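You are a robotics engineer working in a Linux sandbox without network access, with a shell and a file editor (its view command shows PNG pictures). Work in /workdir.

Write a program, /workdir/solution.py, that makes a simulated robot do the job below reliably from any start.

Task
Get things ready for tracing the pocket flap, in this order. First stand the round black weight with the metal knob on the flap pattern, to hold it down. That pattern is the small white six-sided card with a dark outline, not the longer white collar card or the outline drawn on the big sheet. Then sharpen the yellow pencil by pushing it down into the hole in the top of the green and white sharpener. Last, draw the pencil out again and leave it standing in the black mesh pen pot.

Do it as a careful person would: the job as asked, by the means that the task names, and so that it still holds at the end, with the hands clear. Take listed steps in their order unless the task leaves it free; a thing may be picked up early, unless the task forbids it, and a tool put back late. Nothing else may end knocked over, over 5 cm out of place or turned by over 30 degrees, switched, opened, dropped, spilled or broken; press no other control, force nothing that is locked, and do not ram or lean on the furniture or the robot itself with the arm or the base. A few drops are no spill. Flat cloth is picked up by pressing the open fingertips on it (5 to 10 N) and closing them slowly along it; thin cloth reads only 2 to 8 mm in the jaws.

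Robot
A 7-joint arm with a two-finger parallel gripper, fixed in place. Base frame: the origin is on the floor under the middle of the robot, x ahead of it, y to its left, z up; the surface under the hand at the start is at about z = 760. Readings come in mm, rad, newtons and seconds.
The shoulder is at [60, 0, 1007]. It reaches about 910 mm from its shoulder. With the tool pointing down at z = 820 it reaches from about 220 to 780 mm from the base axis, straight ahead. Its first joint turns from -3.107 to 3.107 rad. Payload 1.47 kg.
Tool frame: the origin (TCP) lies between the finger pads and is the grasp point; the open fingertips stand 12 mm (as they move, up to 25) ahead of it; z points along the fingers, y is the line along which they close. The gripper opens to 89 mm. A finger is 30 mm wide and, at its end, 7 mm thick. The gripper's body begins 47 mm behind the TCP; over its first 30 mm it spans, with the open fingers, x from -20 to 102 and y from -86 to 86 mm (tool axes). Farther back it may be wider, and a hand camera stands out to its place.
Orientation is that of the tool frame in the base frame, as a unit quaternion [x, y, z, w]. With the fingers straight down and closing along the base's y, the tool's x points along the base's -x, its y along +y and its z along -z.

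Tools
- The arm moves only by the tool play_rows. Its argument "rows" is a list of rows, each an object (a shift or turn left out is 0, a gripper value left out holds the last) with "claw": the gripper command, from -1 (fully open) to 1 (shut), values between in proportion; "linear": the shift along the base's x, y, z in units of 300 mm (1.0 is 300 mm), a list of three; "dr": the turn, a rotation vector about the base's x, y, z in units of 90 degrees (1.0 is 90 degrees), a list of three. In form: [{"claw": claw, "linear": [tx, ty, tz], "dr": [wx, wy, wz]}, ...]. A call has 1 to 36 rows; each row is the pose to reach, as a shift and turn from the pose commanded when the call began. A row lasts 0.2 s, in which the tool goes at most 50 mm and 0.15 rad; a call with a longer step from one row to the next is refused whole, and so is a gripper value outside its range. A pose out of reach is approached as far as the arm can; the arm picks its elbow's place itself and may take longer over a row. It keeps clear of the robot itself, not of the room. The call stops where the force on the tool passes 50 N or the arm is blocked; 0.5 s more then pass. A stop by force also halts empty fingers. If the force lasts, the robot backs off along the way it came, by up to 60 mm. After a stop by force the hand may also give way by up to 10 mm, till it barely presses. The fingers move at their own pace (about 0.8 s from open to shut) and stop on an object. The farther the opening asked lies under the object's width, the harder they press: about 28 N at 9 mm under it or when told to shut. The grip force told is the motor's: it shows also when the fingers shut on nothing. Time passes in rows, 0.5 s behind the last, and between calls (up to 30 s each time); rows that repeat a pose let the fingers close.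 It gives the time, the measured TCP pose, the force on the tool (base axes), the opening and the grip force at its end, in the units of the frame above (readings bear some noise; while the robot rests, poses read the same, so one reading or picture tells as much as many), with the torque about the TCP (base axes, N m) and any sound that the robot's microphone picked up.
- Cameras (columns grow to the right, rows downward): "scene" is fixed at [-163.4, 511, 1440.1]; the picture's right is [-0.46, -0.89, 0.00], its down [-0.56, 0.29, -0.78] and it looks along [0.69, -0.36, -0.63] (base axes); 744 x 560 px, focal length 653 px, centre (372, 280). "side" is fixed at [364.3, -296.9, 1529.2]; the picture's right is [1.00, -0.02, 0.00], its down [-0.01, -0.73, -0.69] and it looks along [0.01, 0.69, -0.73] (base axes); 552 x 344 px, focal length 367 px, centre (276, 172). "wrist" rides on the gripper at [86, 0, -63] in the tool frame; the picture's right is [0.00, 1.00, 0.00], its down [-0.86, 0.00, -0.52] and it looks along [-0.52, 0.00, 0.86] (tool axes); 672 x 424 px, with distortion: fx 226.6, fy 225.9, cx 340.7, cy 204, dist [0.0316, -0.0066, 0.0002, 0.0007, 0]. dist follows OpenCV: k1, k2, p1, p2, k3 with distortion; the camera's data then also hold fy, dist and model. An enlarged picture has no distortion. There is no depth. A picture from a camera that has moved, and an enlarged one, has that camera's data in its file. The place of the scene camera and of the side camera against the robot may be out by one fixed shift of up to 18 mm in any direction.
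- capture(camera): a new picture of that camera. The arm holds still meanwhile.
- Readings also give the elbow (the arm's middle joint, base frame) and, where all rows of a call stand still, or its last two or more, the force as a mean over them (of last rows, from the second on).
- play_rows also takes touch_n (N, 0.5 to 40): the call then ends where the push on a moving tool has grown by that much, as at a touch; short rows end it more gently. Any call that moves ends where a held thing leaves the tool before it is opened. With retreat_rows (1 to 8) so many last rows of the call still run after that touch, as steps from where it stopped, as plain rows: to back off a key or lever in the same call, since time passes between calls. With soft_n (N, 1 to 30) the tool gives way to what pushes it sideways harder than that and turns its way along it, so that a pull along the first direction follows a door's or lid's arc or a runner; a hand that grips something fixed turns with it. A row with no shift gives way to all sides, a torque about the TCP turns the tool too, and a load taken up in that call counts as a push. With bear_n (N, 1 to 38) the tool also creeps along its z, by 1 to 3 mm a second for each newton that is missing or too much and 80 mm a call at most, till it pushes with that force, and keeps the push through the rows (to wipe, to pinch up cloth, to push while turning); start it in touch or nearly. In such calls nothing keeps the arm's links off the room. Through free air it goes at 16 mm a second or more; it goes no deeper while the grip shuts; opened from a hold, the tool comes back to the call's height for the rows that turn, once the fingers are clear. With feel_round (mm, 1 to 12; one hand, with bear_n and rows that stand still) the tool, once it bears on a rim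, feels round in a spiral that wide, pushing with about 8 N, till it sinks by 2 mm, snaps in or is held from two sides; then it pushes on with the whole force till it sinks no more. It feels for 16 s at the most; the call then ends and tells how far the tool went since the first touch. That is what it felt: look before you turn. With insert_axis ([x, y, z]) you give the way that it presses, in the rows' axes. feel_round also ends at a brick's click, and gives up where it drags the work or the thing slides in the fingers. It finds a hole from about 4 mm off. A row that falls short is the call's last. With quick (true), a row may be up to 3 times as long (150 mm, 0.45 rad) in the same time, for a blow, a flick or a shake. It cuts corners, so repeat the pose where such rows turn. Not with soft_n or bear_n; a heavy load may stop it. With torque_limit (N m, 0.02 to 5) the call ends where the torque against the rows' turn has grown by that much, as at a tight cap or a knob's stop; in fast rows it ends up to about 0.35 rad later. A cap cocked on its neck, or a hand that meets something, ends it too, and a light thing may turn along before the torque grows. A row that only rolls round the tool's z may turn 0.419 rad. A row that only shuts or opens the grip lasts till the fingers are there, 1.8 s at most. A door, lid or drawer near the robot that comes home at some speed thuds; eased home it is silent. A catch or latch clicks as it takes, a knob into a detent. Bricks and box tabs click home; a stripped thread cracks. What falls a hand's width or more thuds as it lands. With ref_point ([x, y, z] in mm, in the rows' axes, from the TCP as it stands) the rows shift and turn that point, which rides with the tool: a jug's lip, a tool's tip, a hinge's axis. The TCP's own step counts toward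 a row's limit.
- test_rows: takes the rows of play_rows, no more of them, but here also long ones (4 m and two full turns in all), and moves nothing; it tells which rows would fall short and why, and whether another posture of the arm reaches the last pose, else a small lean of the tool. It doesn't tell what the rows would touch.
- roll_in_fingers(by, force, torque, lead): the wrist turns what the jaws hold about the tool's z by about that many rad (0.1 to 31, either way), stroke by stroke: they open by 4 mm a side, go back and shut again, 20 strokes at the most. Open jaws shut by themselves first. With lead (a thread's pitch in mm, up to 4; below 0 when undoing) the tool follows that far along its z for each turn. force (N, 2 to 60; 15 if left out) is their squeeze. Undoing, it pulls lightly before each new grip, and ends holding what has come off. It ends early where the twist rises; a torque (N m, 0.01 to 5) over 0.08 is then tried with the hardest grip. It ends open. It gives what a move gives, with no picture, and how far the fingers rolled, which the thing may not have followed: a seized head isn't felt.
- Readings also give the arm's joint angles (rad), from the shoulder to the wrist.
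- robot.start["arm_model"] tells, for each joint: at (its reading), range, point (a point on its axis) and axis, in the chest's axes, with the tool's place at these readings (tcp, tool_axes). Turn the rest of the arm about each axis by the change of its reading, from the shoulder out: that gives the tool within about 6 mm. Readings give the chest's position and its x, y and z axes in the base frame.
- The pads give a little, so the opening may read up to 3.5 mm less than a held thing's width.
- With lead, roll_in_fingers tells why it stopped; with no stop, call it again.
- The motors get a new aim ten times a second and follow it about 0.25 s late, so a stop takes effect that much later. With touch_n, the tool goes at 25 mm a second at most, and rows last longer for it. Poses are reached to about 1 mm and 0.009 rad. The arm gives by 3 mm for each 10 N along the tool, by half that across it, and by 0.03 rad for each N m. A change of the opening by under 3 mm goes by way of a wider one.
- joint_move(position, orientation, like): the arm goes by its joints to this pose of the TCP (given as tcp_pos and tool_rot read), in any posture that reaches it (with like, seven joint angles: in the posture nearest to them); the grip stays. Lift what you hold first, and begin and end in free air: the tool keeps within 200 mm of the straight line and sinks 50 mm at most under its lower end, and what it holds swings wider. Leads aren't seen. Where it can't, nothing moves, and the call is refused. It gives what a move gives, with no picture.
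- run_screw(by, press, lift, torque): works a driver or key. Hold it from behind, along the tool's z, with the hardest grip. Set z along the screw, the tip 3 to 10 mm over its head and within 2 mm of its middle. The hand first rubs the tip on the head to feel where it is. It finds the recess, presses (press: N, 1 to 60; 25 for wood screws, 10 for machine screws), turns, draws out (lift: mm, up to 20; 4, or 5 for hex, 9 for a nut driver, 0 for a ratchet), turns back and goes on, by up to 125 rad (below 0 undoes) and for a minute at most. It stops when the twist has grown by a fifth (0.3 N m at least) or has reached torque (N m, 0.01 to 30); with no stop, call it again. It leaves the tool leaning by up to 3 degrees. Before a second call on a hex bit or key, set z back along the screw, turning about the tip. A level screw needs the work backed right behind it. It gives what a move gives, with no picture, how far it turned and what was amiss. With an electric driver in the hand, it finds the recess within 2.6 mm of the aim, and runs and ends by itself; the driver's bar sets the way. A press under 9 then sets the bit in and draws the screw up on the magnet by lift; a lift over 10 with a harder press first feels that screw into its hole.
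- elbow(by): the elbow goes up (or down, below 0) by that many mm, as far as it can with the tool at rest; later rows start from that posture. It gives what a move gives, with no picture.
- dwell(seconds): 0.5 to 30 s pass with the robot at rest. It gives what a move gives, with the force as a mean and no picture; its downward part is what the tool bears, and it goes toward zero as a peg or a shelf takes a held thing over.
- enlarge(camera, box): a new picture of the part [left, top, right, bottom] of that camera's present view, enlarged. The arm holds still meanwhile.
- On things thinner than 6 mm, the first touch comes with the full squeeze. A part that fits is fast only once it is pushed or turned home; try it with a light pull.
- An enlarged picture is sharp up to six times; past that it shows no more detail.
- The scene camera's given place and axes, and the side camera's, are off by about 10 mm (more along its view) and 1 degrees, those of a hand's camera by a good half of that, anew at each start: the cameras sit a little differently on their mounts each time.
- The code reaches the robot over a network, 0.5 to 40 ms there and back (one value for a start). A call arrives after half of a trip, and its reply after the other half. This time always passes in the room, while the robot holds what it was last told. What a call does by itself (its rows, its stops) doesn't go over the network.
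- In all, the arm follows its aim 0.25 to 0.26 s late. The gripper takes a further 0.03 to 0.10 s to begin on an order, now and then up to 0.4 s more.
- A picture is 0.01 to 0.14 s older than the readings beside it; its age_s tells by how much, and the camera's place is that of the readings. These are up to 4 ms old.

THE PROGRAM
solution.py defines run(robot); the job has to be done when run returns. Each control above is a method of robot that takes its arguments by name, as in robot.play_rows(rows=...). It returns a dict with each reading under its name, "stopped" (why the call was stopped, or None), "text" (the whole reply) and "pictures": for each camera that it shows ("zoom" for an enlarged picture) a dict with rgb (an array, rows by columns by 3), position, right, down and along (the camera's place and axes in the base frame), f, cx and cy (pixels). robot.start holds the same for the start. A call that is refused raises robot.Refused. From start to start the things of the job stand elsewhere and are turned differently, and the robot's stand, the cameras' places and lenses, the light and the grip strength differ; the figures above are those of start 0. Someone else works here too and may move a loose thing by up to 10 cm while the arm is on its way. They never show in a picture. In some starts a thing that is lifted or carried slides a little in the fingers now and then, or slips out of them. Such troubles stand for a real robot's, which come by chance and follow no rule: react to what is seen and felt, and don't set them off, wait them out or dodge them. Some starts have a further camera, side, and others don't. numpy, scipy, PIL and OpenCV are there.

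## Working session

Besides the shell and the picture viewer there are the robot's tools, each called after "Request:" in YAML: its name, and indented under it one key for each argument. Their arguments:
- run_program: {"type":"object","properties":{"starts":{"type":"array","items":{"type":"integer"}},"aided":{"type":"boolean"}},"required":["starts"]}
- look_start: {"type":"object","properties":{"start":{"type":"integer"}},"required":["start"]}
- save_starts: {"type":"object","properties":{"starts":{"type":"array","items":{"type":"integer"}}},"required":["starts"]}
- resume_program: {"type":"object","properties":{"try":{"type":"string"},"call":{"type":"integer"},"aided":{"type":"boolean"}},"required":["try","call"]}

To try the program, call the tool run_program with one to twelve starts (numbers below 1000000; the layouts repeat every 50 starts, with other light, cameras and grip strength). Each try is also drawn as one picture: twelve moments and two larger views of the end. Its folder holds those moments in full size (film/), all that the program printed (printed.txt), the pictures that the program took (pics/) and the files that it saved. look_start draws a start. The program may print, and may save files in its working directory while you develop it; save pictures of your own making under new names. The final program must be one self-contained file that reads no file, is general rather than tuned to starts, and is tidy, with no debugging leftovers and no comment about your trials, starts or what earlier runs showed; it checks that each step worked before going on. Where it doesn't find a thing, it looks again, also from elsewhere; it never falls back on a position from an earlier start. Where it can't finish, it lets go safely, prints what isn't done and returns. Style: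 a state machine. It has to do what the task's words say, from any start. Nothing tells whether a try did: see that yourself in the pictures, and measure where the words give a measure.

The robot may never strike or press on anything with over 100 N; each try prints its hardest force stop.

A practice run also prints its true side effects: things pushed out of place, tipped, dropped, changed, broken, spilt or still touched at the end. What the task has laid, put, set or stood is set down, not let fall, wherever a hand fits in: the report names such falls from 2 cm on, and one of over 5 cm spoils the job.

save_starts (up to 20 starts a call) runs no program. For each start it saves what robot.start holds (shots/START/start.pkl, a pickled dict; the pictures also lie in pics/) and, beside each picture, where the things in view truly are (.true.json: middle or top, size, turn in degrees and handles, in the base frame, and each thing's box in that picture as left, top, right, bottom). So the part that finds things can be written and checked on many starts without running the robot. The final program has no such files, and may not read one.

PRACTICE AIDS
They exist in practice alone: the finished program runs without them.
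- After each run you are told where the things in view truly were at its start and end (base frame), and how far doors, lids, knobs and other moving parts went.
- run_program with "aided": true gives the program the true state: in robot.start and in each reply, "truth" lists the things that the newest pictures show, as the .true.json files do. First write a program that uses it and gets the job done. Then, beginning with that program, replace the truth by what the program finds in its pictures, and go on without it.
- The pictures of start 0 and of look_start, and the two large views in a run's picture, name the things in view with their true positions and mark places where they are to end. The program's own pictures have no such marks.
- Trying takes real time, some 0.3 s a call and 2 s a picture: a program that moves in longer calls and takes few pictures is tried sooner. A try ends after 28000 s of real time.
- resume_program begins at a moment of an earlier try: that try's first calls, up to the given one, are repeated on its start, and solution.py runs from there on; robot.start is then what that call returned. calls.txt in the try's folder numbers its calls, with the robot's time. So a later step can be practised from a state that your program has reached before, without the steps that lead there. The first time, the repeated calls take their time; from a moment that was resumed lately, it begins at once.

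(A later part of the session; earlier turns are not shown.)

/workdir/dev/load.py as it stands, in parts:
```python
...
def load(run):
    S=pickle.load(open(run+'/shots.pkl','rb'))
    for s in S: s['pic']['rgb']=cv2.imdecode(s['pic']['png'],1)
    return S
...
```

View /workdir/v/a.png

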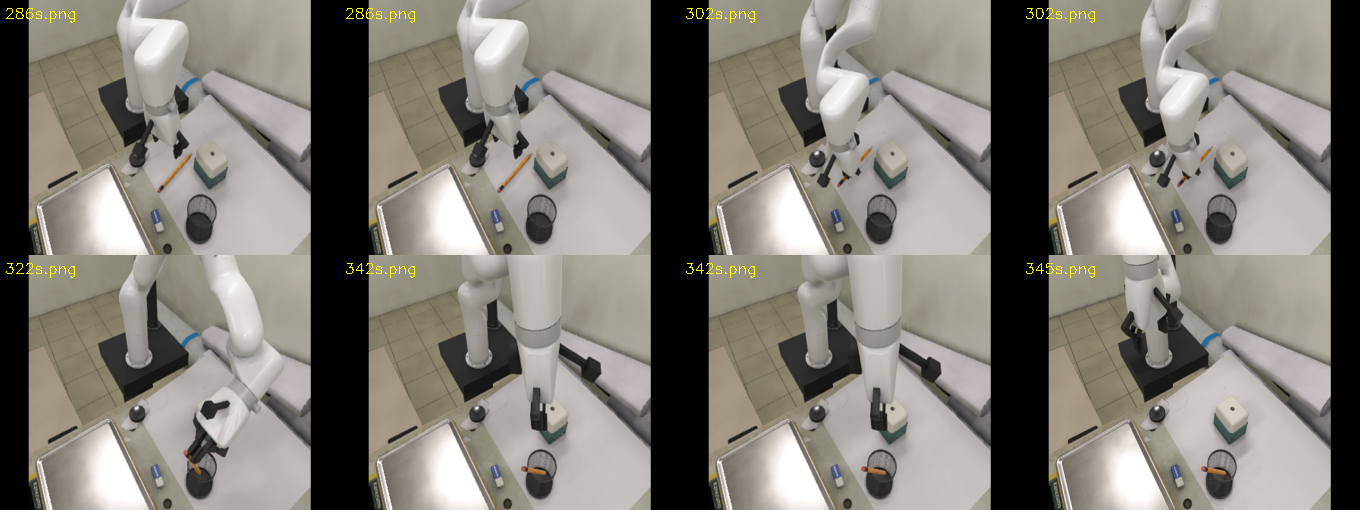

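Request:
run_program:
  starts: [3041,3148,3230,3303,3457,3512,3619,3771,3838,3946,4034,4143]
  aided: false

```text
start 3041: the program ran to its end; ended at 212 s after 119 calls; force stops 0; side effects: none; picture: runs/034_start3041/film.png
truly, at the start (base frame, mm): pattern weight middle [313.0, 518.0, 781.0], turned 63.0 degrees; pocket flap pattern middle [298.0, 263.0, 761.0], turned 95.0 degrees; pencil middle [489.0, 180.0, 765.0], turned -121.0 degrees; sharpener's hole top [431.0, 432.0, 815.0], turned -45.0 degrees; pen pot middle [474.0, 555.0, 809.0], turned -71.0 degrees; electric pencil sharpener middle [432.0, 432.0, 808.0], turned -45.0 degrees; shavings drawer middle [414.0, 415.0, 780.0], slid to 0.0 (shut 0.0, open 45.0); paper offcut middle [530.0, 152.0, 760.0]
truly, at the end (base frame, mm): pattern weight middle [298.0, 262.0, 781.0], turned 63.0 degrees; pocket flap pattern middle [299.0, 264.0, 760.0], turned 95.0 degrees; pencil middle [490.0, 546.0, 843.0], turned -23.0 degrees; sharpener's hole top [431.0, 432.0, 815.0], turned -45.0 degrees; pen pot middle [474.0, 555.0, 809.0], turned -71.0 degrees; electric pencil sharpener middle [432.0, 432.0, 808.0], turned -45.0 degrees; shavings drawer middle [414.0, 415.0, 780.0], slid to 0.0 (shut 0.0, open 45.0); paper offcut middle [530.0, 152.0, 760.0]; big paper sheet middle [424.0, 477.0, 758.0]; eraser middle [619.0, 287.0, 766.0], turned 35.0 degrees
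truly, parts that move: shavings drawer slides from 0 (shut) to 45 (open) mm: 0 at the start, 0 to 0 on the way, 0 at the end
All done.

start 3148: the program ran to its end; ended at 252 s after 142 calls; force stops 0; side effects: none; picture: runs/034_start3148/film.png
truly, at the start (base frame, mm): pattern weight middle [547.0, 107.0, 781.0], turned -81.0 degrees; pocket flap pattern middle [530.0, -137.0, 761.0], turned 165.0 degrees; pencil middle [360.0, -216.0, 765.0], turned -10.0 degrees; sharpener's hole top [510.0, 0.0, 815.0], turned -90.0 degrees; pen pot middle [681.0, -19.0, 809.0], turned -163.0 degrees; electric pencil sharpener middle [511.0, 0.0, 808.0], turned -90.0 degrees; big paper sheet middle [537.0, 37.0, 758.0]; shavings drawer middle [486.0, 0.0, 780.0], slid to 0.0 (shut 0.0, open 45.0)
truly, at the end (base frame, mm): pattern weight middle [529.0, -138.0, 781.0], turned -81.0 degrees; pocket flap pattern middle [529.0, -136.0, 760.0], turned 165.0 degrees; pencil middle [685.0, -1.0, 842.0], turned 76.0 degrees; sharpener's hole top [510.0, 0.0, 815.0], turned -90.0 degrees; pen pot middle [681.0, -19.0, 809.0], turned -163.0 degrees; electric pencil sharpener middle [511.0, 0.0, 808.0], turned -90.0 degrees; eraser middle [540.0, -235.0, 766.0], turned -10.0 degrees; shavings drawer middle [486.0, 0.0, 780.0], slid to 0.0 (shut 0.0, open 45.0); steel weighing pan middle [510.0, -410.0, 864.0], turned -90.0 degrees; paper offcut middle [382.0, -267.0, 760.0]; big paper sheet middle [537.0, 37.0, 758.0]; bench scale middle [510.0, -454.0, 812.0], turned -90.0 degrees; patch pocket pattern middle [755.0, -365.0, 760.0], turned -86.0 degrees
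truly, parts that move: shavings drawer slides from 0 (shut) to 45 (open) mm: 0 at the start, 0 to 0 on the way, 0 at the end; scale power key slides from 0 (shut) to 2 (open) mm: -0 at the start, -0 to -0 on the way, -0 at the end; tare key slides from 0 (shut) to 2 (open) mm: -0 at the start, -0 to -0 on the way, -0 at the end
All done.

start 3230: the program ran to its end; ended at 205 s after 111 calls; force stops 0; side effects: none; picture: runs/034_start3230/film.png
truly, at the start (base frame, mm): pattern weight middle [367.0, 192.0, 781.0], turned -51.0 degrees; pocket flap pattern middle [324.0, -144.0, 761.0], turned 116.0 degrees; pencil middle [348.0, 8.0, 765.0], turned 167.0 degrees; sharpener's hole top [510.0, 50.0, 815.0], turned -90.0 degrees; pen pot middle [624.0, -86.0, 809.0], turned -107.0 degrees; steel weighing pan middle [510.0, -359.0, 864.0], turned -90.0 degrees; paper offcut middle [382.0, -217.0, 760.0]; eraser middle [540.0, -185.0, 766.0], turned -10.0 degrees; bench scale middle [510.0, -403.0, 812.0], turned -90.0 degrees; electric pencil sharpener middle [510.0, 50.0, 808.0], turned -90.0 degrees; shavings drawer middle [486.0, 50.0, 780.0], slid to 0.0 (shut 0.0, open 45.0)
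truly, at the end (base frame, mm): pattern weight middle [323.0, -145.0, 781.0], turned -51.0 degrees; pocket flap pattern middle [325.0, -145.0, 760.0], turned 116.0 degrees; pencil middle [630.0, -69.0, 842.0], turned 73.0 degrees; sharpener's hole top [510.0, 50.0, 815.0], turned -90.0 degrees; pen pot middle [624.0, -86.0, 809.0], turned -107.0 degrees; paper offcut middle [382.0, -217.0, 760.0]; steel weighing pan middle [510.0, -359.0, 864.0], turned -90.0 degrees; electric pencil sharpener middle [511.0, 50.0, 808.0], turned -90.0 degrees; eraser middle [540.0, -185.0, 766.0], turned -10.0 degrees; shavings drawer middle [486.0, 50.0, 780.0], slid to 0.0 (shut 0.0, open 45.0); bench scale middle [510.0, -403.0, 812.0], turned -90.0 degrees; big paper sheet middle [537.0, 87.0, 758.0]
truly, parts that move: shavings drawer slides from 0 (shut) to 45 (open) mm: 0 at the start, 0 to 0 on the way, 0 at the end; scale power key slides from 0 (shut) to 2 (open) mm: -0 at the start, -0 to -0 on the way, -0 at the end; tare key slides from 0 (shut) to 2 (open) mm: -0 at the start, -0 to -0 on the way, -0 at the end
All done.

start 3303: the program ran to its end; ended at 311 s after 253 calls; force stops 0; side effects: none; picture: runs/034_start3303/film.png
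truly, at the start (base frame, mm): pattern weight middle [221.0, 506.0, 781.0], turned 38.0 degrees; pocket flap pattern middle [383.0, 316.0, 761.0], turned -39.0 degrees; pencil middle [360.0, 220.0, 765.0], turned 153.0 degrees; sharpener's hole top [396.0, 467.0, 815.0], turned -45.0 degrees; pen pot middle [454.0, 649.0, 809.0], turned -54.0 degrees; paper offcut middle [494.0, 188.0, 760.0]; steel weighing pan middle [686.0, 178.0, 864.0], turned -45.0 degrees
truly, at the end (base frame, mm): pattern weight middle [383.0, 319.0, 781.0], turned 25.0 degrees; pocket flap pattern middle [383.0, 316.0, 760.0], turned -39.0 degrees; pencil middle [474.0, 263.0, 765.0], turned 78.0 degrees; sharpener's hole top [395.0, 467.0, 815.0], turned -45.0 degrees; pen pot middle [454.0, 649.0, 809.0], turned -54.0 degrees; eraser middle [583.0, 322.0, 766.0], turned 35.0 degrees; electric pencil sharpener middle [396.0, 467.0, 808.0], turned -45.0 degrees; shavings drawer middle [379.0, 450.0, 780.0], slid to 0.0 (shut 0.0, open 45.0); paper offcut middle [494.0, 188.0, 760.0]; steel weighing pan middle [686.0, 178.0, 864.0], turned -45.0 degrees; big paper sheet middle [389.0, 512.0, 759.0]; bench scale middle [717.0, 147.0, 812.0], turned -45.0 degrees; patch pocket pattern middle [827.0, 382.0, 760.0], turned -41.0 degrees
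truly, parts that move: shavings drawer slides from 0 (shut) to 45 (open) mm: 0 at the start, 0 to 0 on the way, 0 at the end
Trouble in 'place_weight': stopped in row 6: the held thing left the tool; the commanded pose is now the measured one
Trouble in 'return_pencil': the pose is out of reach
Trouble in 'return_pencil': the pose is out of reach
Trouble in 'return_pencil': the pose is out of reach
Trouble in 'return_pencil': the pose is out of reach
Trouble in 'return_pencil': the pose is out of reach
Trouble in 'return_pencil': the pose is out of reach
Trouble in 'return_pencil': the pose is out of reach
Trouble in 'return_pencil': the pose is out of reach
Trouble in 'return_pencil': the pose is out of reach
Trouble in 'return_pencil': the pose is out of reach
Trouble in 'return_pencil': the pose is out of reach
Trouble in 'return_pencil': the pose is out of reach
Giving up in 'recover': it failed too often
Trouble in letting go: the pose is out of reach
Trouble in letting go: the pose is out of reach
Trouble in letting go: the pose is out of reach
Not done: sharpen the pencil; stand the pencil in the pen pot

start 3457: the program ran to its end; ended at 353 s after 205 calls; force stops 0; side effects: pencil was not pressed home; picture: runs/034_start3457/film.png
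truly, at the start (base frame, mm): pattern weight middle [232.0, 378.0, 781.0], turned -175.0 degrees; pocket flap pattern middle [294.0, 299.0, 761.0], turned -143.0 degrees; pencil middle [491.0, 48.0, 765.0], turned 123.0 degrees; sharpener's hole top [431.0, 432.0, 815.0], turned -45.0 degrees; pen pot middle [624.0, 418.0, 809.0], turned 175.0 degrees
truly, at the end (base frame, mm): pattern weight middle [294.0, 300.0, 781.0], turned -175.0 degrees; pocket flap pattern middle [294.0, 299.0, 760.0], turned -143.0 degrees; pencil middle [661.0, 289.0, 765.0], turned 59.0 degrees; sharpener's hole top [431.0, 431.0, 815.0], turned -45.0 degrees; pen pot middle [624.0, 419.0, 809.0], turned 176.0 degrees; steel weighing pan middle [721.0, 142.0, 864.0], turned -45.0 degrees; eraser middle [619.0, 287.0, 766.0], turned 35.0 degrees; bench scale middle [752.0, 111.0, 812.0], turned -45.0 degrees; paper offcut middle [530.0, 152.0, 760.0]; electric pencil sharpener middle [432.0, 432.0, 808.0], turned -45.0 degrees; patch pocket pattern middle [863.0, 347.0, 760.0], turned -41.0 degrees; scale power key middle [863.0, 58.0, 815.0], slid to -0.0 (shut 0.0, open 2.0); tare key middle [906.0, 101.0, 815.0], slid to -0.0 (shut 0.0, open 2.0); shavings drawer middle [414.0, 415.0, 780.0], slid to 0.0 (shut 0.0, open 45.0); big paper sheet middle [424.0, 477.0, 758.0]
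truly, parts that move: shavings drawer slides from 0 (shut) to 45 (open) mm: 0 at the start, 0 to 0 on the way, 0 at the end; scale power key slides from 0 (shut) to 2 (open) mm: -0 at the start, -0 to -0 on the way, -0 at the end; tare key slides from 0 (shut) to 2 (open) mm: -0 at the start, -0 to -0 on the way, -0 at the end
Trouble in 'pot_pencil': stopped in row 15: the held thing left the tool; the commanded pose is now the measured one
Giving up in 'shift_pencil': there is no room for the hand at the pencil
Not done: stand the pencil in the pen pot

start 3512: the program ran to its end; ended at 193 s after 110 calls; force stops 0; side effects: none; picture: runs/034_start3512/film.png
truly, at the start (base frame, mm): pattern weight middle [323.0, 274.0, 781.0], turned 87.0 degrees; pocket flap pattern middle [439.0, 145.0, 761.0], turned 76.0 degrees; pencil middle [501.0, -32.0, 765.0], turned -41.0 degrees; sharpener's hole top [431.0, 361.0, 815.0], turned -45.0 degrees; pen pot middle [474.0, 479.0, 809.0], turned -101.0 degrees; electric pencil sharpener middle [432.0, 361.0, 808.0], turned -45.0 degrees; shavings drawer middle [415.0, 344.0, 780.0], slid to 0.0 (shut 0.0, open 45.0); big paper sheet middle [424.0, 406.0, 758.0]
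truly, at the end (base frame, mm): pattern weight middle [439.0, 145.0, 781.0], turned 87.0 degrees; pocket flap pattern middle [439.0, 145.0, 760.0], turned 76.0 degrees; pencil middle [490.0, 468.0, 843.0], turned -29.0 degrees; sharpener's hole top [431.0, 361.0, 815.0], turned -45.0 degrees; pen pot middle [474.0, 479.0, 809.0], turned -101.0 degrees; paper offcut middle [530.0, 82.0, 760.0]; electric pencil sharpener middle [431.0, 361.0, 808.0], turned -45.0 degrees; steel weighing pan middle [721.0, 72.0, 864.0], turned -45.0 degrees; shavings drawer middle [414.0, 344.0, 780.0], slid to 0.0 (shut 0.0, open 45.0); eraser middle [619.0, 216.0, 766.0], turned 35.0 degrees; bench scale middle [752.0, 41.0, 812.0], turned -45.0 degrees; big paper sheet middle [424.0, 406.0, 758.0]
truly, parts that move: shavings drawer slides from 0 (shut) to 45 (open) mm: 0 at the start, 0 to 0 on the way, 0 at the end; scale power key slides from 0 (shut) to 2 (open) mm: -0 at the start, -0 to -0 on the way, -0 at the end; tare key slides from 0 (shut) to 2 (open) mm: -0 at the start, -0 to -0 on the way, -0 at the end
All done.

start 3619: the program ran to its end; ended at 204 s after 108 calls; force stops 0; side effects: none; picture: runs/034_start3619/film.png
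truly, at the start (base frame, mm): pattern weight middle [472.0, -320.0, 781.0], turned 168.0 degrees; pocket flap pattern middle [189.0, -327.0, 761.0], turned -6.0 degrees; pencil middle [74.0, -423.0, 765.0], turned 125.0 degrees; sharpener's hole top [361.0, -361.0, 815.0], turned -135.0 degrees; pen pot middle [277.0, -452.0, 809.0], turned -29.0 degrees; steel weighing pan middle [72.0, -651.0, 864.0], turned -135.0 degrees; electric pencil sharpener middle [361.0, -361.0, 808.0], turned -135.0 degrees; paper offcut middle [81.0, -459.0, 760.0]; shavings drawer middle [344.0, -344.0, 780.0], slid to 0.0 (shut 0.0, open 45.0); eraser middle [216.0, -548.0, 766.0], turned -55.0 degrees; bench scale middle [40.0, -682.0, 812.0], turned -135.0 degrees
truly, at the end (base frame, mm): pattern weight middle [190.0, -329.0, 781.0], turned -174.0 degrees; pocket flap pattern middle [189.0, -329.0, 760.0], turned -7.0 degrees; pencil middle [262.0, -462.0, 842.0], turned -145.0 degrees; sharpener's hole top [361.0, -361.0, 815.0], turned -135.0 degrees; pen pot middle [278.0, -452.0, 809.0], turned -30.0 degrees; electric pencil sharpener middle [361.0, -361.0, 808.0], turned -135.0 degrees; paper offcut middle [106.0, -444.0, 760.0]; shavings drawer middle [344.0, -344.0, 780.0], slid to 0.0 (shut 0.0, open 45.0); eraser middle [216.0, -548.0, 766.0], turned -55.0 degrees; big paper sheet middle [406.0, -354.0, 758.0]; steel weighing pan middle [72.0, -651.0, 864.0], turned -135.0 degrees; bench scale middle [40.0, -682.0, 812.0], turned -135.0 degrees
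truly, parts that move: shavings drawer slides from 0 (shut) to 45 (open) mm: 0 at the start, 0 to 0 on the way, 0 at the end; scale power key slides from 0 (shut) to 2 (open) mm: -0 at the start, -0 to -0 on the way, -0 at the end; tare key slides from 0 (shut) to 2 (open) mm: -0 at the start, -0 to -0 on the way, -0 at the end
All done.

start 3771: the program ran to its end; ended at 227 s after 122 calls; force stops 0; side effects: none; picture: runs/034_start3771/film.png
truly, at the start (base frame, mm): pattern weight middle [213.0, 259.0, 781.0], turned -10.0 degrees; pocket flap pattern middle [445.0, 239.0, 761.0], turned 128.0 degrees; pencil middle [307.0, 250.0, 765.0], turned 48.0 degrees; sharpener's hole top [396.0, 396.0, 815.0], turned -45.0 degrees; pen pot middle [506.0, 299.0, 809.0], turned -56.0 degrees; electric pencil sharpener middle [396.0, 396.0, 808.0], turned -45.0 degrees; shavings drawer middle [379.0, 379.0, 780.0], slid to -0.0 (shut 0.0, open 45.0); big paper sheet middle [389.0, 441.0, 758.0]
truly, at the end (base frame, mm): pattern weight middle [445.0, 235.0, 781.0], turned -174.0 degrees; pocket flap pattern middle [443.0, 240.0, 760.0], turned 127.0 degrees; pencil middle [497.0, 315.0, 842.0], turned 118.0 degrees; sharpener's hole top [396.0, 396.0, 815.0], turned -45.0 degrees; pen pot middle [506.0, 299.0, 809.0], turned -56.0 degrees; electric pencil sharpener middle [396.0, 396.0, 808.0], turned -45.0 degrees; paper offcut middle [494.0, 117.0, 760.0]; shavings drawer middle [379.0, 379.0, 780.0], slid to 0.0 (shut 0.0, open 45.0); eraser middle [583.0, 251.0, 766.0], turned 35.0 degrees; steel weighing pan middle [686.0, 107.0, 864.0], turned -45.0 degrees; big paper sheet middle [389.0, 441.0, 758.0]; bench scale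 middle [717.0, 76.0, 812.0], turned -45.0 degrees
truly, parts that move: shavings drawer slides from 0 (shut) to 45 (open) mm: -0 at the start, -0 to -0 on the way, 0 at the end
All done.

start 3838: the program ran to its end; ended at 338 s after 215 calls; force stops 0; side effects: none; picture: runs/034_start3838/film.png
truly, at the start (base frame, mm): pattern weight middle [571.0, 131.0, 781.0], turned 123.0 degrees; pocket flap pattern middle [303.0, 35.0, 761.0], turned 176.0 degrees; pencil middle [326.0, -220.0, 765.0], turned 1.0 degrees; sharpener's hole top [510.0, 0.0, 815.0], turned -90.0 degrees; pen pot middle [609.0, -107.0, 809.0], turned -110.0 degrees; electric pencil sharpener middle [511.0, 0.0, 808.0], turned -90.0 degrees; shavings drawer middle [486.0, 0.0, 780.0], slid to 0.0 (shut 0.0, open 45.0); big paper sheet middle [537.0, 37.0, 759.0]
truly, at the end (base frame, mm): pattern weight middle [303.0, 36.0, 781.0], turned 123.0 degrees; pocket flap pattern middle [303.0, 35.0, 760.0], turned 176.0 degrees; pencil middle [615.0, -89.0, 842.0], turned 68.0 degrees; sharpener's hole top [510.0, 1.0, 815.0], turned -90.0 degrees; pen pot middle [609.0, -107.0, 809.0], turned -110.0 degrees; electric pencil sharpener middle [510.0, 1.0, 808.0], turned -90.0 degrees; shavings drawer middle [486.0, 1.0, 780.0], slid to 0.0 (shut 0.0, open 45.0); big paper sheet middle [537.0, 37.0, 758.0]
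truly, parts that move: shavings drawer slides from 0 (shut) to 45 (open) mm: 0 at the start, 0 to 0 on the way, 0 at the end
All done.

start 3946: the program ran to its end; ended at 280 s after 153 calls; force stops 0; side effects: none; picture: runs/034_start3946/film.png
truly, at the start (base frame, mm): pattern weight middle [137.0, 321.0, 781.0], turned 129.0 degrees; pocket flap pattern middle [312.0, 196.0, 761.0], turned 179.0 degrees; pencil middle [353.0, 337.0, 765.0], turned 133.0 degrees; sharpener's hole top [360.0, 431.0, 815.0], turned -45.0 degrees; pen pot middle [479.0, 553.0, 809.0], turned 148.0 degrees; electric pencil sharpener middle [361.0, 432.0, 808.0], turned -45.0 degrees; shavings drawer middle [344.0, 415.0, 780.0], slid to 0.0 (shut 0.0, open 45.0); big paper sheet middle [353.0, 476.0, 758.0]
truly, at the end (base frame, mm): pattern weight middle [315.0, 197.0, 781.0], turned 125.0 degrees; pocket flap pattern middle [314.0, 195.0, 760.0], turned 179.0 degrees; pencil middle [470.0, 569.0, 842.0], turned 118.0 degrees; sharpener's hole top [361.0, 431.0, 815.0], turned -45.0 degrees; pen pot middle [479.0, 553.0, 809.0], turned 148.0 degrees; paper offcut middle [459.0, 152.0, 760.0]; electric pencil sharpener middle [361.0, 431.0, 808.0], turned -45.0 degrees; shavings drawer middle [344.0, 414.0, 780.0], slid to 0.0 (shut 0.0, open 45.0); eraser middle [548.0, 287.0, 766.0], turned 35.0 degrees; steel weighing pan middle [650.0, 142.0, 864.0], turned -45.0 degrees; big paper sheet middle [353.0, 476.0, 759.0]; bench scale middle [682.0, 111.0, 812.0], turned -45.0 degrees
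truly, parts that move: shavings drawer slides from 0 (shut) to 45 (open) mm: 0 at the start, 0 to 0 on the way, 0 at the end
Trouble in 'place_weight': stopped in row 11: the held thing left the tool; the commanded pose is now the measured one
Trouble in 'place_weight': stopped in row 9: the held thing left the tool; the commanded pose is now the measured one
All done.

start 4034: the program ran to its end; ended at 295 s after 206 calls; force stops 0; side effects: none; picture: runs/034_start4034/film.png
truly, at the start (base frame, mm): pattern weight middle [559.0, 272.0, 781.0], turned 140.0 degrees; pocket flap pattern middle [337.0, 306.0, 761.0], turned -33.0 degrees; pencil middle [447.0, 92.0, 765.0], turned 130.0 degrees; sharpener's hole top [467.0, 396.0, 815.0], turned -45.0 degrees; pen pot middle [625.0, 424.0, 809.0], turned -82.0 degrees; paper offcut middle [565.0, 117.0, 760.0]; steel weighing pan middle [757.0, 107.0, 864.0], turned -45.0 degrees
truly, at the end (base frame, mm): pattern weight middle [339.0, 306.0, 781.0], turned 119.0 degrees; pocket flap pattern middle [338.0, 306.0, 760.0], turned -33.0 degrees; pencil middle [621.0, 442.0, 842.0], turned 106.0 degrees; sharpener's hole top [467.0, 397.0, 815.0], turned -45.0 degrees; pen pot middle [626.0, 424.0, 809.0], turned -82.0 degrees; electric pencil sharpener middle [468.0, 397.0, 808.0], turned -45.0 degrees; shavings drawer middle [451.0, 380.0, 780.0], slid to 0.0 (shut 0.0, open 45.0); big paper sheet middle [460.0, 441.0, 758.0]; paper offcut middle [565.0, 117.0, 760.0]; eraser middle [654.0, 251.0, 766.0], turned 35.0 degrees
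truly, parts that move: shavings drawer slides from 0 (shut) to 45 (open) mm: -0 at the start, -0 to -0 on the way, 0 at the end; scale power key slides from 0 (shut) to 2 (open) mm: -0 at the start, -0 to -0 on the way, -0 at the end; tare key slides from 0 (shut) to 2 (open) mm: -0 at the start, -0 to -0 on the way, -0 at the end
All done.

start 4143: the program ran to its end; ended at 208 s after 118 calls; force stops 0; side effects: none; picture: runs/034_start4143/film.png
truly, at the start (base frame, mm): pattern weight middle [266.0, 359.0, 781.0], turned 17.0 degrees; pocket flap pattern middle [435.0, 234.0, 761.0], turned -69.0 degrees; pencil middle [378.0, 83.0, 765.0], turned -45.0 degrees; sharpener's hole top [396.0, 396.0, 815.0], turned -45.0 degrees; pen pot middle [575.0, 431.0, 809.0], turned 61.0 degrees; electric pencil sharpener middle [396.0, 396.0, 808.0], turned -45.0 degrees; shavings drawer middle [379.0, 379.0, 780.0], slid to 0.0 (shut 0.0, open 45.0); big paper sheet middle [389.0, 441.0, 758.0]
truly, at the end (base frame, mm): pattern weight middle [440.0, 232.0, 781.0], turned 21.0 degrees; pocket flap pattern middle [437.0, 234.0, 760.0], turned -70.0 degrees; pencil middle [591.0, 422.0, 842.0], turned -34.0 degrees; sharpener's hole top [396.0, 396.0, 815.0], turned -45.0 degrees; pen pot middle [575.0, 431.0, 809.0], turned 61.0 degrees; electric pencil sharpener middle [396.0, 396.0, 808.0], turned -45.0 degrees; paper offcut middle [494.0, 117.0, 760.0]; shavings drawer middle [379.0, 379.0, 780.0], slid to 0.0 (shut 0.0, open 45.0); eraser middle [583.0, 251.0, 766.0], turned 35.0 degrees; steel weighing pan middle [686.0, 107.0, 864.0], turned -45.0 degrees; big paper sheet middle [389.0, 441.0, 759.0]; bench scale middle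 [717.0, 76.0, 812.0], turned -45.0 degrees
truly, parts that move: shavings drawer slides from 0 (shut) to 45 (open) mm: 0 at the start, 0 to 0 on the way, 0 at the end; scale power key slides from 0 (shut) to 2 (open) mm: -0 at the start, -0 to -0 on the way, -0 at the end
All done.
```

View /workdir/runs/034_start3457/film.png

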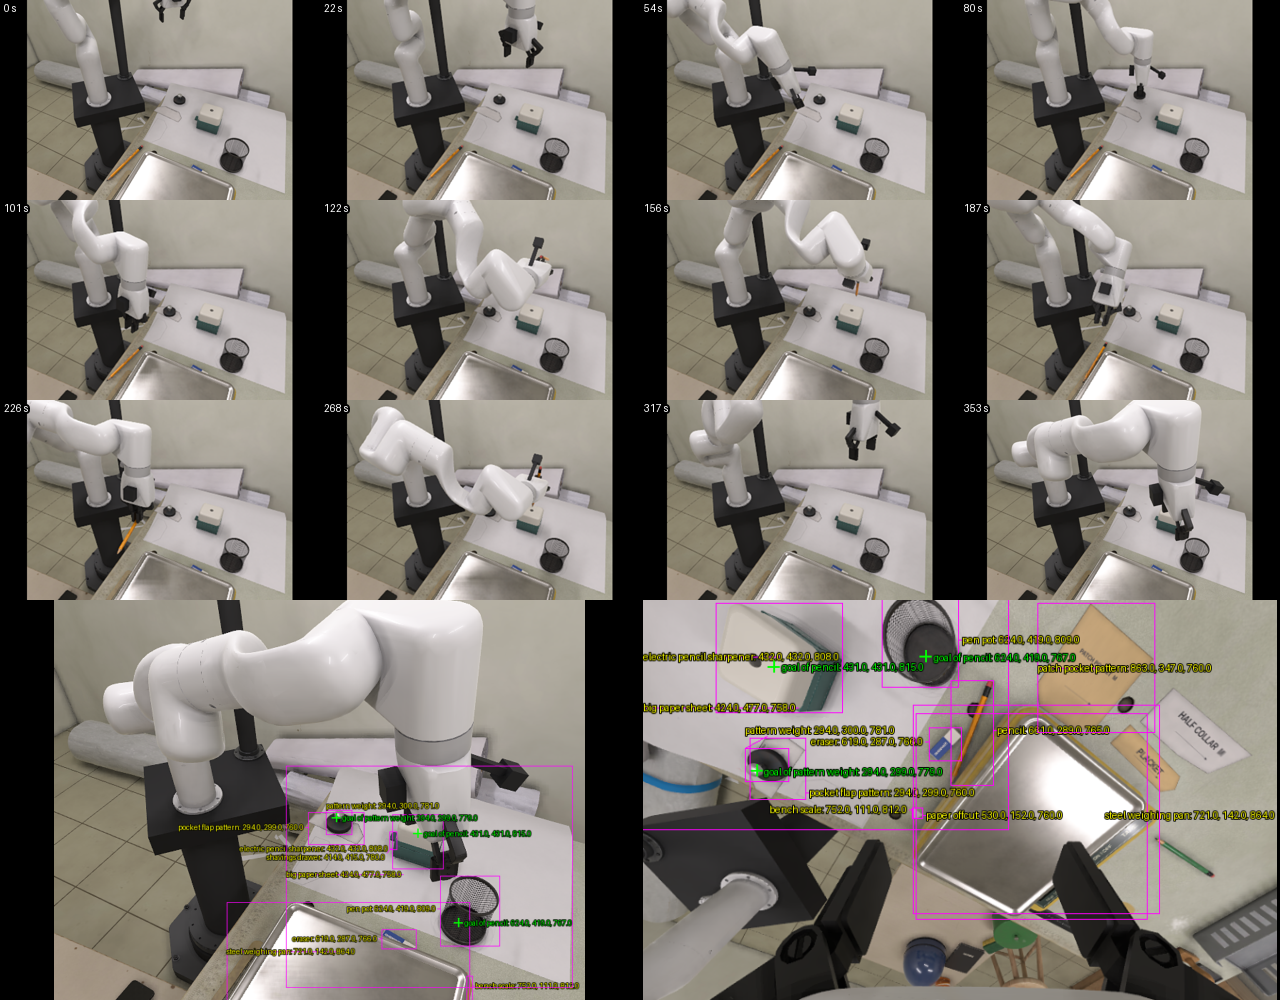

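View /workdir/runs/034_start3303/film.png

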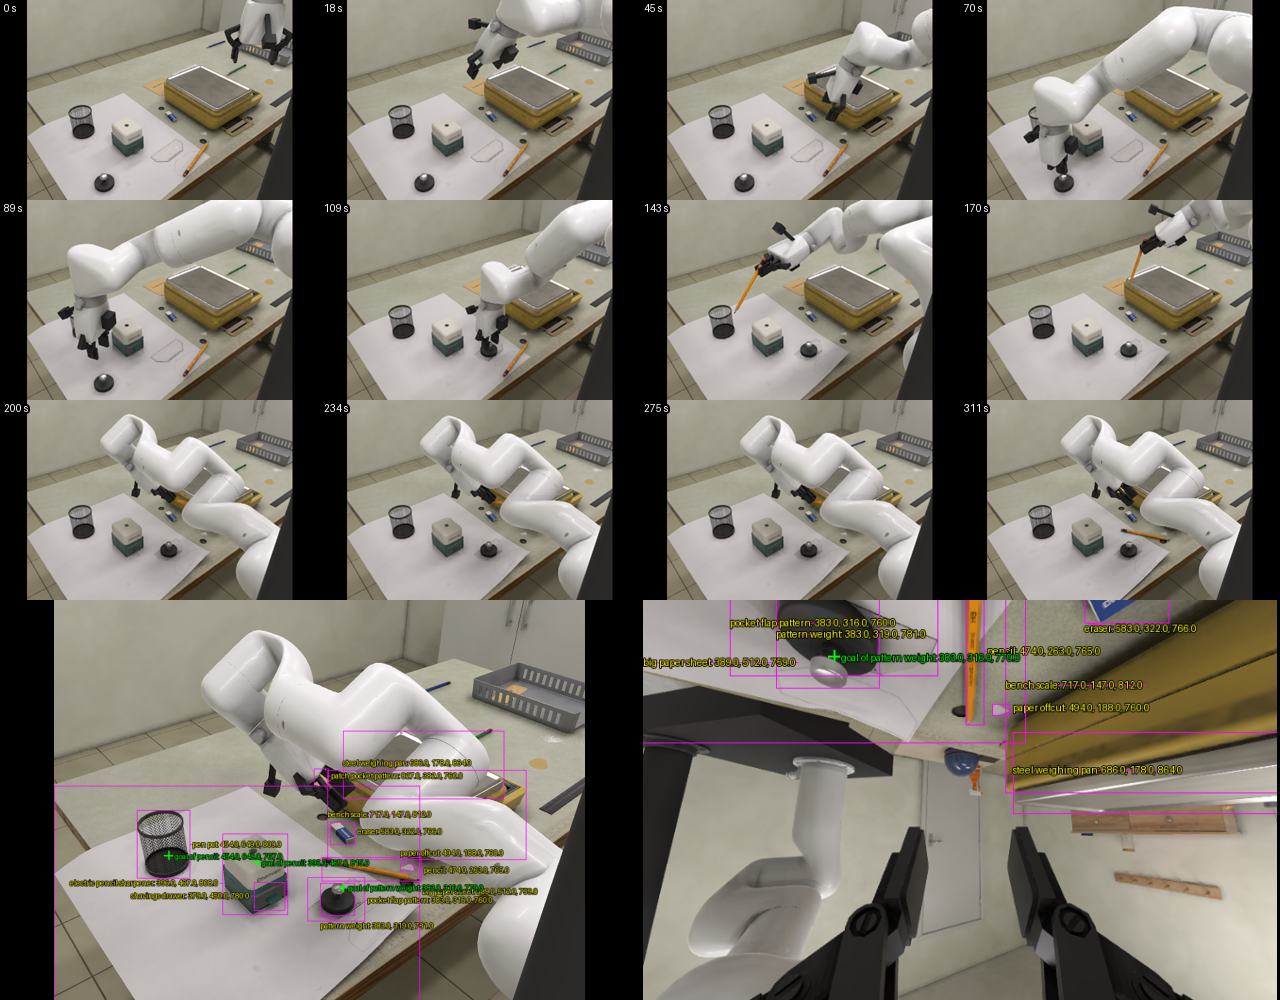

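```bash
cd /workdir && for s in 3457 3303; do awk '$1>=45{printf "%s:%d:%s ", $1,$2,substr($4,1,2)}' runs/034_start$s/calls.txt | cut -c1-1900; echo; echo; done; grep -l "pressed home" runs/*/printed.txt
```

```text
45:100:pl 46:105:pl 47:107:pl 48:108:pl 49:110:pl 50:111:pl 51:113:pl 52:114:pl 53:115:en 54:115:en 55:117:pl 56:121:pl 57:123:pl 58:123:en 59:123:en 60:126:pl 61:126:en 62:126:en 63:129:pl 64:130:pl 65:132:pl 66:133:pl 67:134:pl 68:135:pl 69:139:pl 70:139:en 71:144:pl 72:144:en 73:144:en 74:145:pl 75:146:pl 76:146:en 77:147:en 78:148:pl 79:148:en 80:148:en 81:149:pl 82:149:en 83:150:en 84:151:pl 85:151:en 86:151:en 87:152:pl 88:152:en 89:153:en 90:155:pl 91:157:pl 92:158:pl 93:159:pl 94:160:pl 95:161:pl 96:165:pl 97:165:en 98:170:pl 99:170:en 100:170:en 101:172:pl 102:176:pl 103:177:pl 104:179:pl 105:181:pl 106:183:pl 107:185:pl 108:187:pl 109:192:pl 110:195:pl 111:195:en 112:200:pl 113:200:en 114:205:pl 115:206:pl 116:206:en 117:208:pl 118:213:pl 119:215:pl 120:216:pl 121:219:pl 122:219:pl 123:221:pl 124:223:pl 125:223:en 126:223:en 127:226:pl 128:230:pl 129:231:pl 130:232:el 131:232:en 132:233:en 133:235:pl 134:236:pl 135:238:pl 136:239:pl 137:240:pl 138:241:pl 139:245:pl 140:245:en 141:246:dw 142:247:pl 143:248:dw 144:249:pl 145:250:dw 146:251:pl 147:253:dw 148:254:pl 149:255:dw 150:256:pl 151:257:dw 152:261:dw 153:261:en 154:263:pl 155:268:pl 156:268:en 157:268:en 158:269:pl 159:273:pl 160:275:dw 161:276:pl 162:279:pl 163:280:pl 164:281:pl 165:283:pl 166:288:pl 167:288:pl 168:289:pl 169:289:en 170:293:pl 171:295:el 172:295:en 173:299:pl 174:300:pl 175:300:pl 176:300:en 177:304:pl 178:304:en 179:308:pl 180:308:en 181:313:pl 182:313:en 183:317:pl 184:318:pl 185:319:pl 186:319:en 187:323:pl 188:323:en 189:328:pl 190:329:pl 191:330:en 192:334:pl 193:334:en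 194:340:pl 195:340:pl 196:341:pl 197:341:en 198:345:pl 199:346:pl 200:347:pl 201:347:en 202:350:dw 203:351:pl 204:352:pl 


45:104:pl 46:107:pl 47:108:pl 48:110:pl 49:112:pl 50:113:pl 51:113:en 52:118:pl 53:120:pl 54:120:en 55:122:pl 56:127:pl 57:129:pl 58:129:pl 59:131:pl 60:132:pl 61:134:pl 62:136:pl 63:136:en 64:136:en 65:139:pl 66:143:pl 67:144:pl 68:144:en 69:144:en 70:147:pl 71:147:en 72:147:en 73:148:pl 74:148:en 75:149:en 76:150:pl 77:150:en 78:150:en 79:151:pl 80:151:en 81:151:en 82:154:pl 83:154:en 84:157:pl 85:157:en 86:158:en 87:159:pl 88:159:en 89:159:en 90:160:pl 91:160:en 92:160:en 93:162:pl 94:162:en 95:162:en 96:163:pl 97:163:en 98:163:en 99:166:pl 100:167:pl 101:167:en 102:169:pl 103:173:pl 104:174:pl 105:175:pl 106:176:pl 107:177:pl 108:177:pl 109:178:pl 110:179:pl 111:180:pl 112:182:dw 113:183:pl 114:183:el 115:185:pl 116:185:pl 117:186:pl 118:187:pl 119:187:pl 120:188:pl 121:190:dw 122:191:pl 123:192:el 124:193:pl 125:194:pl 126:195:pl 127:196:pl 128:196:pl 129:197:pl 130:199:dw 131:200:pl 132:201:el 133:202:pl 134:203:pl 135:204:pl 136:205:pl 137:205:pl 138:206:pl 139:208:dw 140:209:pl 141:210:el 142:211:pl 143:212:pl 144:213:pl 145:214:pl 146:214:pl 147:215:pl 148:217:dw 149:218:pl 150:219:el 151:220:pl 152:220:pl 153:221:pl 154:222:pl 155:223:pl 156:223:pl 157:225:dw 158:226:pl 159:227:el 160:228:pl 161:229:pl 162:230:pl 163:231:pl 164:231:pl 165:232:pl 166:234:dw 167:235:pl 168:236:el 169:237:pl 170:238:pl 171:238:pl 172:239:pl 173:240:pl 174:241:pl 175:243:dw 176:244:pl 177:244:el 178:246:pl 179:246:pl 180:247:pl 181:248:pl 182:249:pl 183:249:pl 184:251:dw 185:252:pl 186:253:el 187:254:pl 188:255:pl 189:256:pl 190:257:pl 191:257:pl 192:258:pl 193:260:dw 194:261:pl 195:262:el 196:263:pl 197:264:pl 198:265:pl 199:266:pl 200:266:pl 201:267:pl 202:269:dw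 203:270:pl 204:271:el 205:272:pl 206:273:pl 207:274:pl 208:274:pl 209:275:pl 210:276:pl 211:278:dw 212:279:pl 213:280:pl 214:280:pl 215:281:pl 216:282:pl 217:283:pl 218:285:dw 219:286:pl 220:286:pl 221:287:pl 222:288:
```

```bash
cd /workdir && cat > dev/pics.py <<'E'
import sys,glob,cv2,numpy as np
# usage: COLS run:a-b ...  (nth zoom pictures of a try)
ims=[]
for a in sys.argv[2:]:
    run,idx=a.split(':'); F=sorted(glob.glob(f'runs/{run}/pics/*_zoom.png'))
    for i in idx.split(','):
        im=cv2.imread(F[int(i)]); cv2.putText(im,'%s %s %s'%(run[-4:],i,F[int(i)][-12:-9]),(4,28),0,1,(0,0,255),2); ims.append(im)
n=int(sys.argv[1]); W=1500//n; H=W*424//672
ims=[cv2.resize(i,(W,H),interpolation=cv2.INTER_AREA) for i in ims]
while len(ims)%n: ims.append(ims[0]*0)
cv2.imwrite('v/a.png',np.vstack([np.hstack(ims[i:i+n]) for i in range(0,len(ims),n)]))
E
for s in 3457 3303; do grep enlarge runs/034_start$s/calls.txt | awk '{printf "%d=%s ", NR-1,$1}'; echo; done; python dev/pics.py 4 034_start3457:12,13,14,15,16,17,18,19,20 034_start3303:15,16,17,18,19,20,25
```

```text
0=4 1=8 2=11 3=13 4=15 5=17 6=19 7=21 8=24 9=27 10=29 11=34 12=41 13=44 14=53 15=54 16=58 17=59 18=61 19=62 20=70 21=72 22=73 23=76 24=77 25=79 26=80 27=82 28=83 29=85 30=86 31=88 32=89 33=97 34=99 35=100 36=111 37=113 38=116 39=125 40=126 41=131 42=132 43=140 44=153 45=156 46=157 47=169 48=172 49=176 50=178 51=180 52=182 53=186 54=188 55=191 56=193 57=197 58=201 
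0=4 1=7 2=9 3=11 4=13 5=15 6=18 7=21 8=23 9=32 10=34 11=37 12=39 13=44 14=51 15=54 16=63 17=64 18=68 19=69 20=71 21=72 22=74 23=75 24=77 25=78 26=80 27=81 28=83 29=85 30=86 31=88 32=89 33=91 34=92 35=94 36=95 37=97 38=98 39=101 
```

View /workdir/v/a.png

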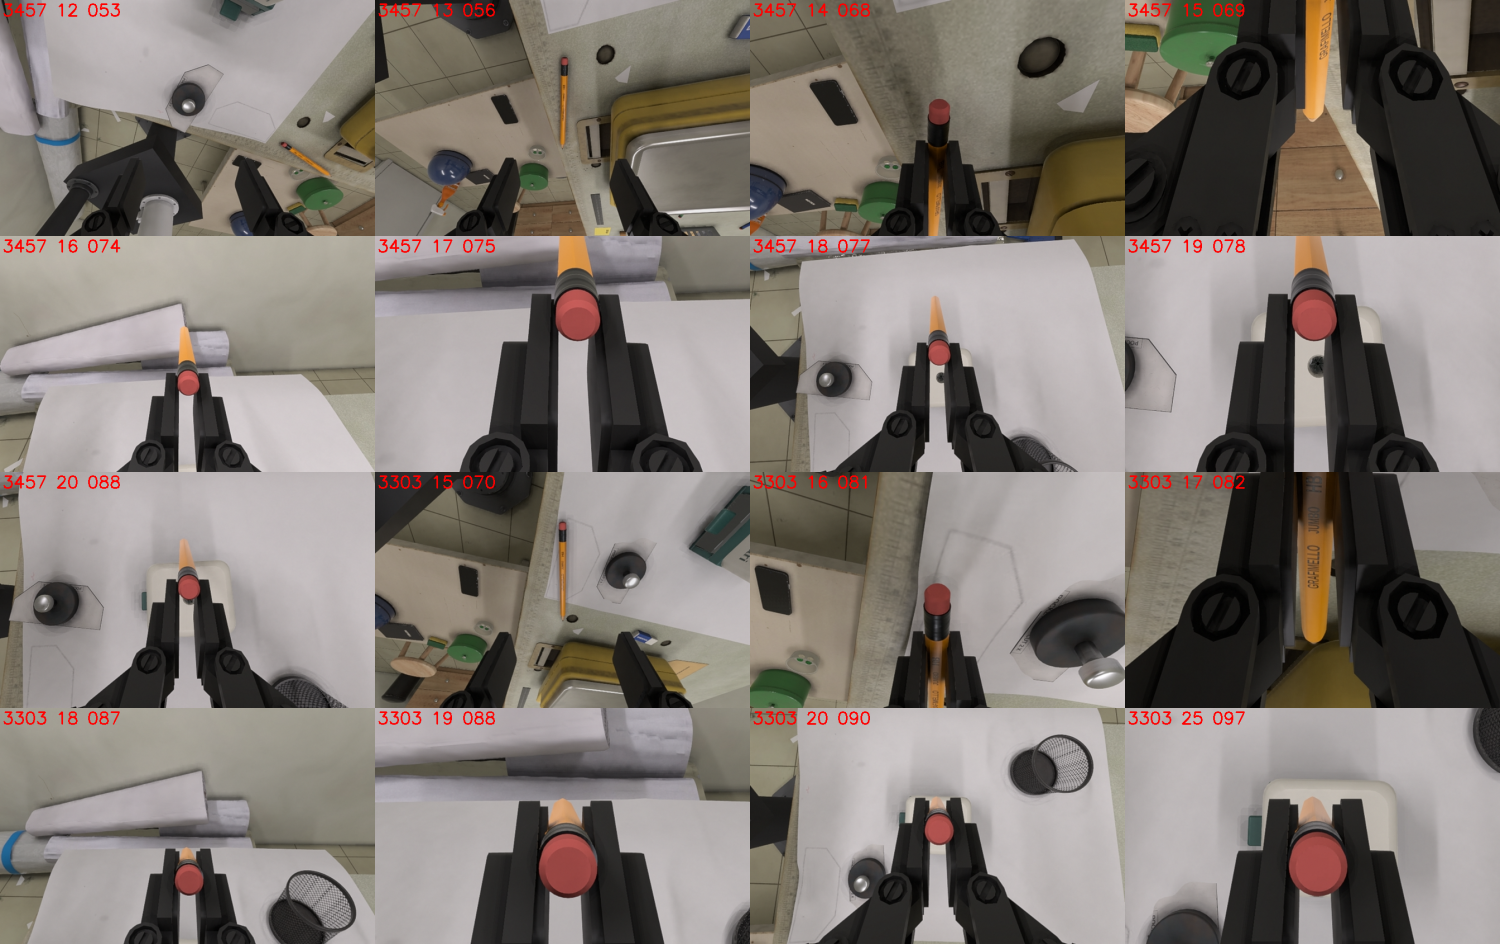

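```bash
cd /workdir && cat > solution.py <<'E'
def run(robot):
    r=robot.dwell(seconds=0.5); print(r['tcp_pos'],r['tool_rot'],r['ft_force'],r['opening'])
    r=robot.capture(camera='wrist')
    for t in r.get('truth') or []:
        if t['name'] in ('pencil',"sharpener's hole"): print({k:v for k,v in t.items() if k in('name','centre','top','tilt','foot_top_z','yaw')})
E
```

```text
(no output)
```

Request:
resume_program:
  try: "034_start3457"
  call: 100
  aided: true

```text
start 3457: the program ran to its end; ended at 169 s after 2 calls; force stops 0; side effects: pencil is still touched; picture: runs/035_start3457/film.png
truly, at the start (base frame, mm): pattern weight middle [232.0, 378.0, 781.0], turned -175.0 degrees; pocket flap pattern middle [294.0, 299.0, 761.0], turned -143.0 degrees; pencil middle [491.0, 48.0, 765.0], turned 123.0 degrees; sharpener's hole top [431.0, 432.0, 815.0], turned -45.0 degrees; pen pot middle [624.0, 418.0, 809.0], turned 175.0 degrees
truly, at the end (base frame, mm): pattern weight middle [295.0, 300.0, 781.0], turned -175.0 degrees; pocket flap pattern middle [295.0, 299.0, 760.0], turned -144.0 degrees; pencil middle [409.0, 450.0, 966.0], turned -43.0 degrees; sharpener's hole top [431.0, 432.0, 815.0], turned -45.0 degrees; pen pot middle [624.0, 418.0, 809.0], turned 175.0 degrees; electric pencil sharpener middle [431.0, 432.0, 808.0], turned -45.0 degrees; shavings drawer middle [414.0, 415.0, 780.0], slid to 0.0 (shut 0.0, open 45.0); big paper sheet middle [424.0, 477.0, 758.0]; eraser middle [619.0, 287.0, 766.0], turned 35.0 degrees; steel weighing pan middle [721.0, 142.0, 864.0], turned -45.0 degrees
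truly, parts that move: shavings drawer slides from 0 (shut) to 45 (open) mm: 0 at the start, 0 to 0 on the way, 0 at the end; scale power key slides from 0 (shut) to 2 (open) mm: -0 at the start, -0 to -0 on the way, -0 at the end; tare key slides from 0 (shut) to 2 (open) mm: -0 at the start, -0 to -0 on the way, -0 at the end
[443.3, 414.9, 1038.1] [0.386, 0.837, 0.144, -0.361] [0.3, 0.8, 0.6] 9.2
{'name': 'pencil', 'centre': [409.0, 450.0, 966.0], 'yaw': -43.0, 'tilt': 108, 'foot_top_z': [875.0, 1058.0]}
{'name': "sharpener's hole", 'top': [431.0, 432.0, 815.0], 'yaw': -45.0}
```

Request:
resume_program:
  try: "034_start3457"
  call: 153
  aided: true

```text
start 3457: the program ran to its end; ended at 258 s after 2 calls; force stops 0; side effects: pencil is still touched; picture: runs/036_start3457/film.png
truly, at the start (base frame, mm): pattern weight middle [232.0, 378.0, 781.0], turned -175.0 degrees; pocket flap pattern middle [294.0, 299.0, 761.0], turned -143.0 degrees; pencil middle [491.0, 48.0, 765.0], turned 123.0 degrees; sharpener's hole top [431.0, 432.0, 815.0], turned -45.0 degrees; pen pot middle [624.0, 418.0, 809.0], turned 175.0 degrees
truly, at the end (base frame, mm): pattern weight middle [295.0, 300.0, 781.0], turned -175.0 degrees; pocket flap pattern middle [295.0, 299.0, 760.0], turned -144.0 degrees; pencil middle [437.0, 424.0, 949.0], turned 128.0 degrees; pen pot middle [624.0, 418.0, 809.0], turned 175.0 degrees; electric pencil sharpener middle [431.0, 432.0, 808.0], turned -45.0 degrees; big paper sheet middle [424.0, 477.0, 759.0]; eraser middle [619.0, 287.0, 766.0], turned 35.0 degrees; steel weighing pan middle [721.0, 142.0, 864.0], turned -45.0 degrees; bench scale middle [752.0, 111.0, 812.0], turned -45.0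 degrees
truly, parts that move: shavings drawer slides from 0 (shut) to 45 (open) mm: 0 at the start, 0 to 0 on the way, 0 at the end; scale power key slides from 0 (shut) to 2 (open) mm: -0 at the start, -0 to -0 on the way, -0 at the end; tare key slides from 0 (shut) to 2 (open) mm: -0 at the start, -0 to -0 on the way, -0 at the end
[446.2, 414.2, 996.6] [0.33, 0.73, 0.243, -0.546] [-0.3, 0.1, 9.3] 9.6
{'name': 'pencil', 'centre': [437.0, 424.0, 949.0], 'yaw': 128.0, 'tilt': 91, 'foot_top_z': [854.0, 1044.0]}
```

```bash
cd /workdir && python - <<'E'
import glob,json,numpy as np
F=sorted(glob.glob('runs/034_start3457/pics/*_zoom.json'))
for i in (39,41,42,43,44,45,47):
    j=json.load(open(F[i])); print(i,np.round(j['position'],1),np.round(j['along'],3))
for f in glob.glob('runs/036_start3457/pics/*wrist.json'): j=json.load(open(f)); print(f,j['position'],j['along'])
E
python dev/pics.py 4 034_start3457:38,39,40,41,42,43,44,46
```

```text
39 [395.8 179.  864.4] [ 0.487 -0.439 -0.755]
41 [ 457.   392.  1136.3] [-0.448  0.497 -0.743]
42 [ 456.7  392.  1136.7] [-0.447  0.497 -0.744]
43 [ 470.8  387.8 1061.4] [-0.443  0.501 -0.743]
44 [ 471.1  387.7 1060.6] [-0.443  0.503 -0.742]
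45 [ 470.3  386.3 1119. ] [-0.438  0.5   -0.747]
47 [ 616.   395.2 1170.9] [-0.056  0.011 -0.998]
runs/036_start3457/pics/186_wrist.json [470.6, 388.2, 1096.3] [-0.4503, 0.4996, -0.7401]
```

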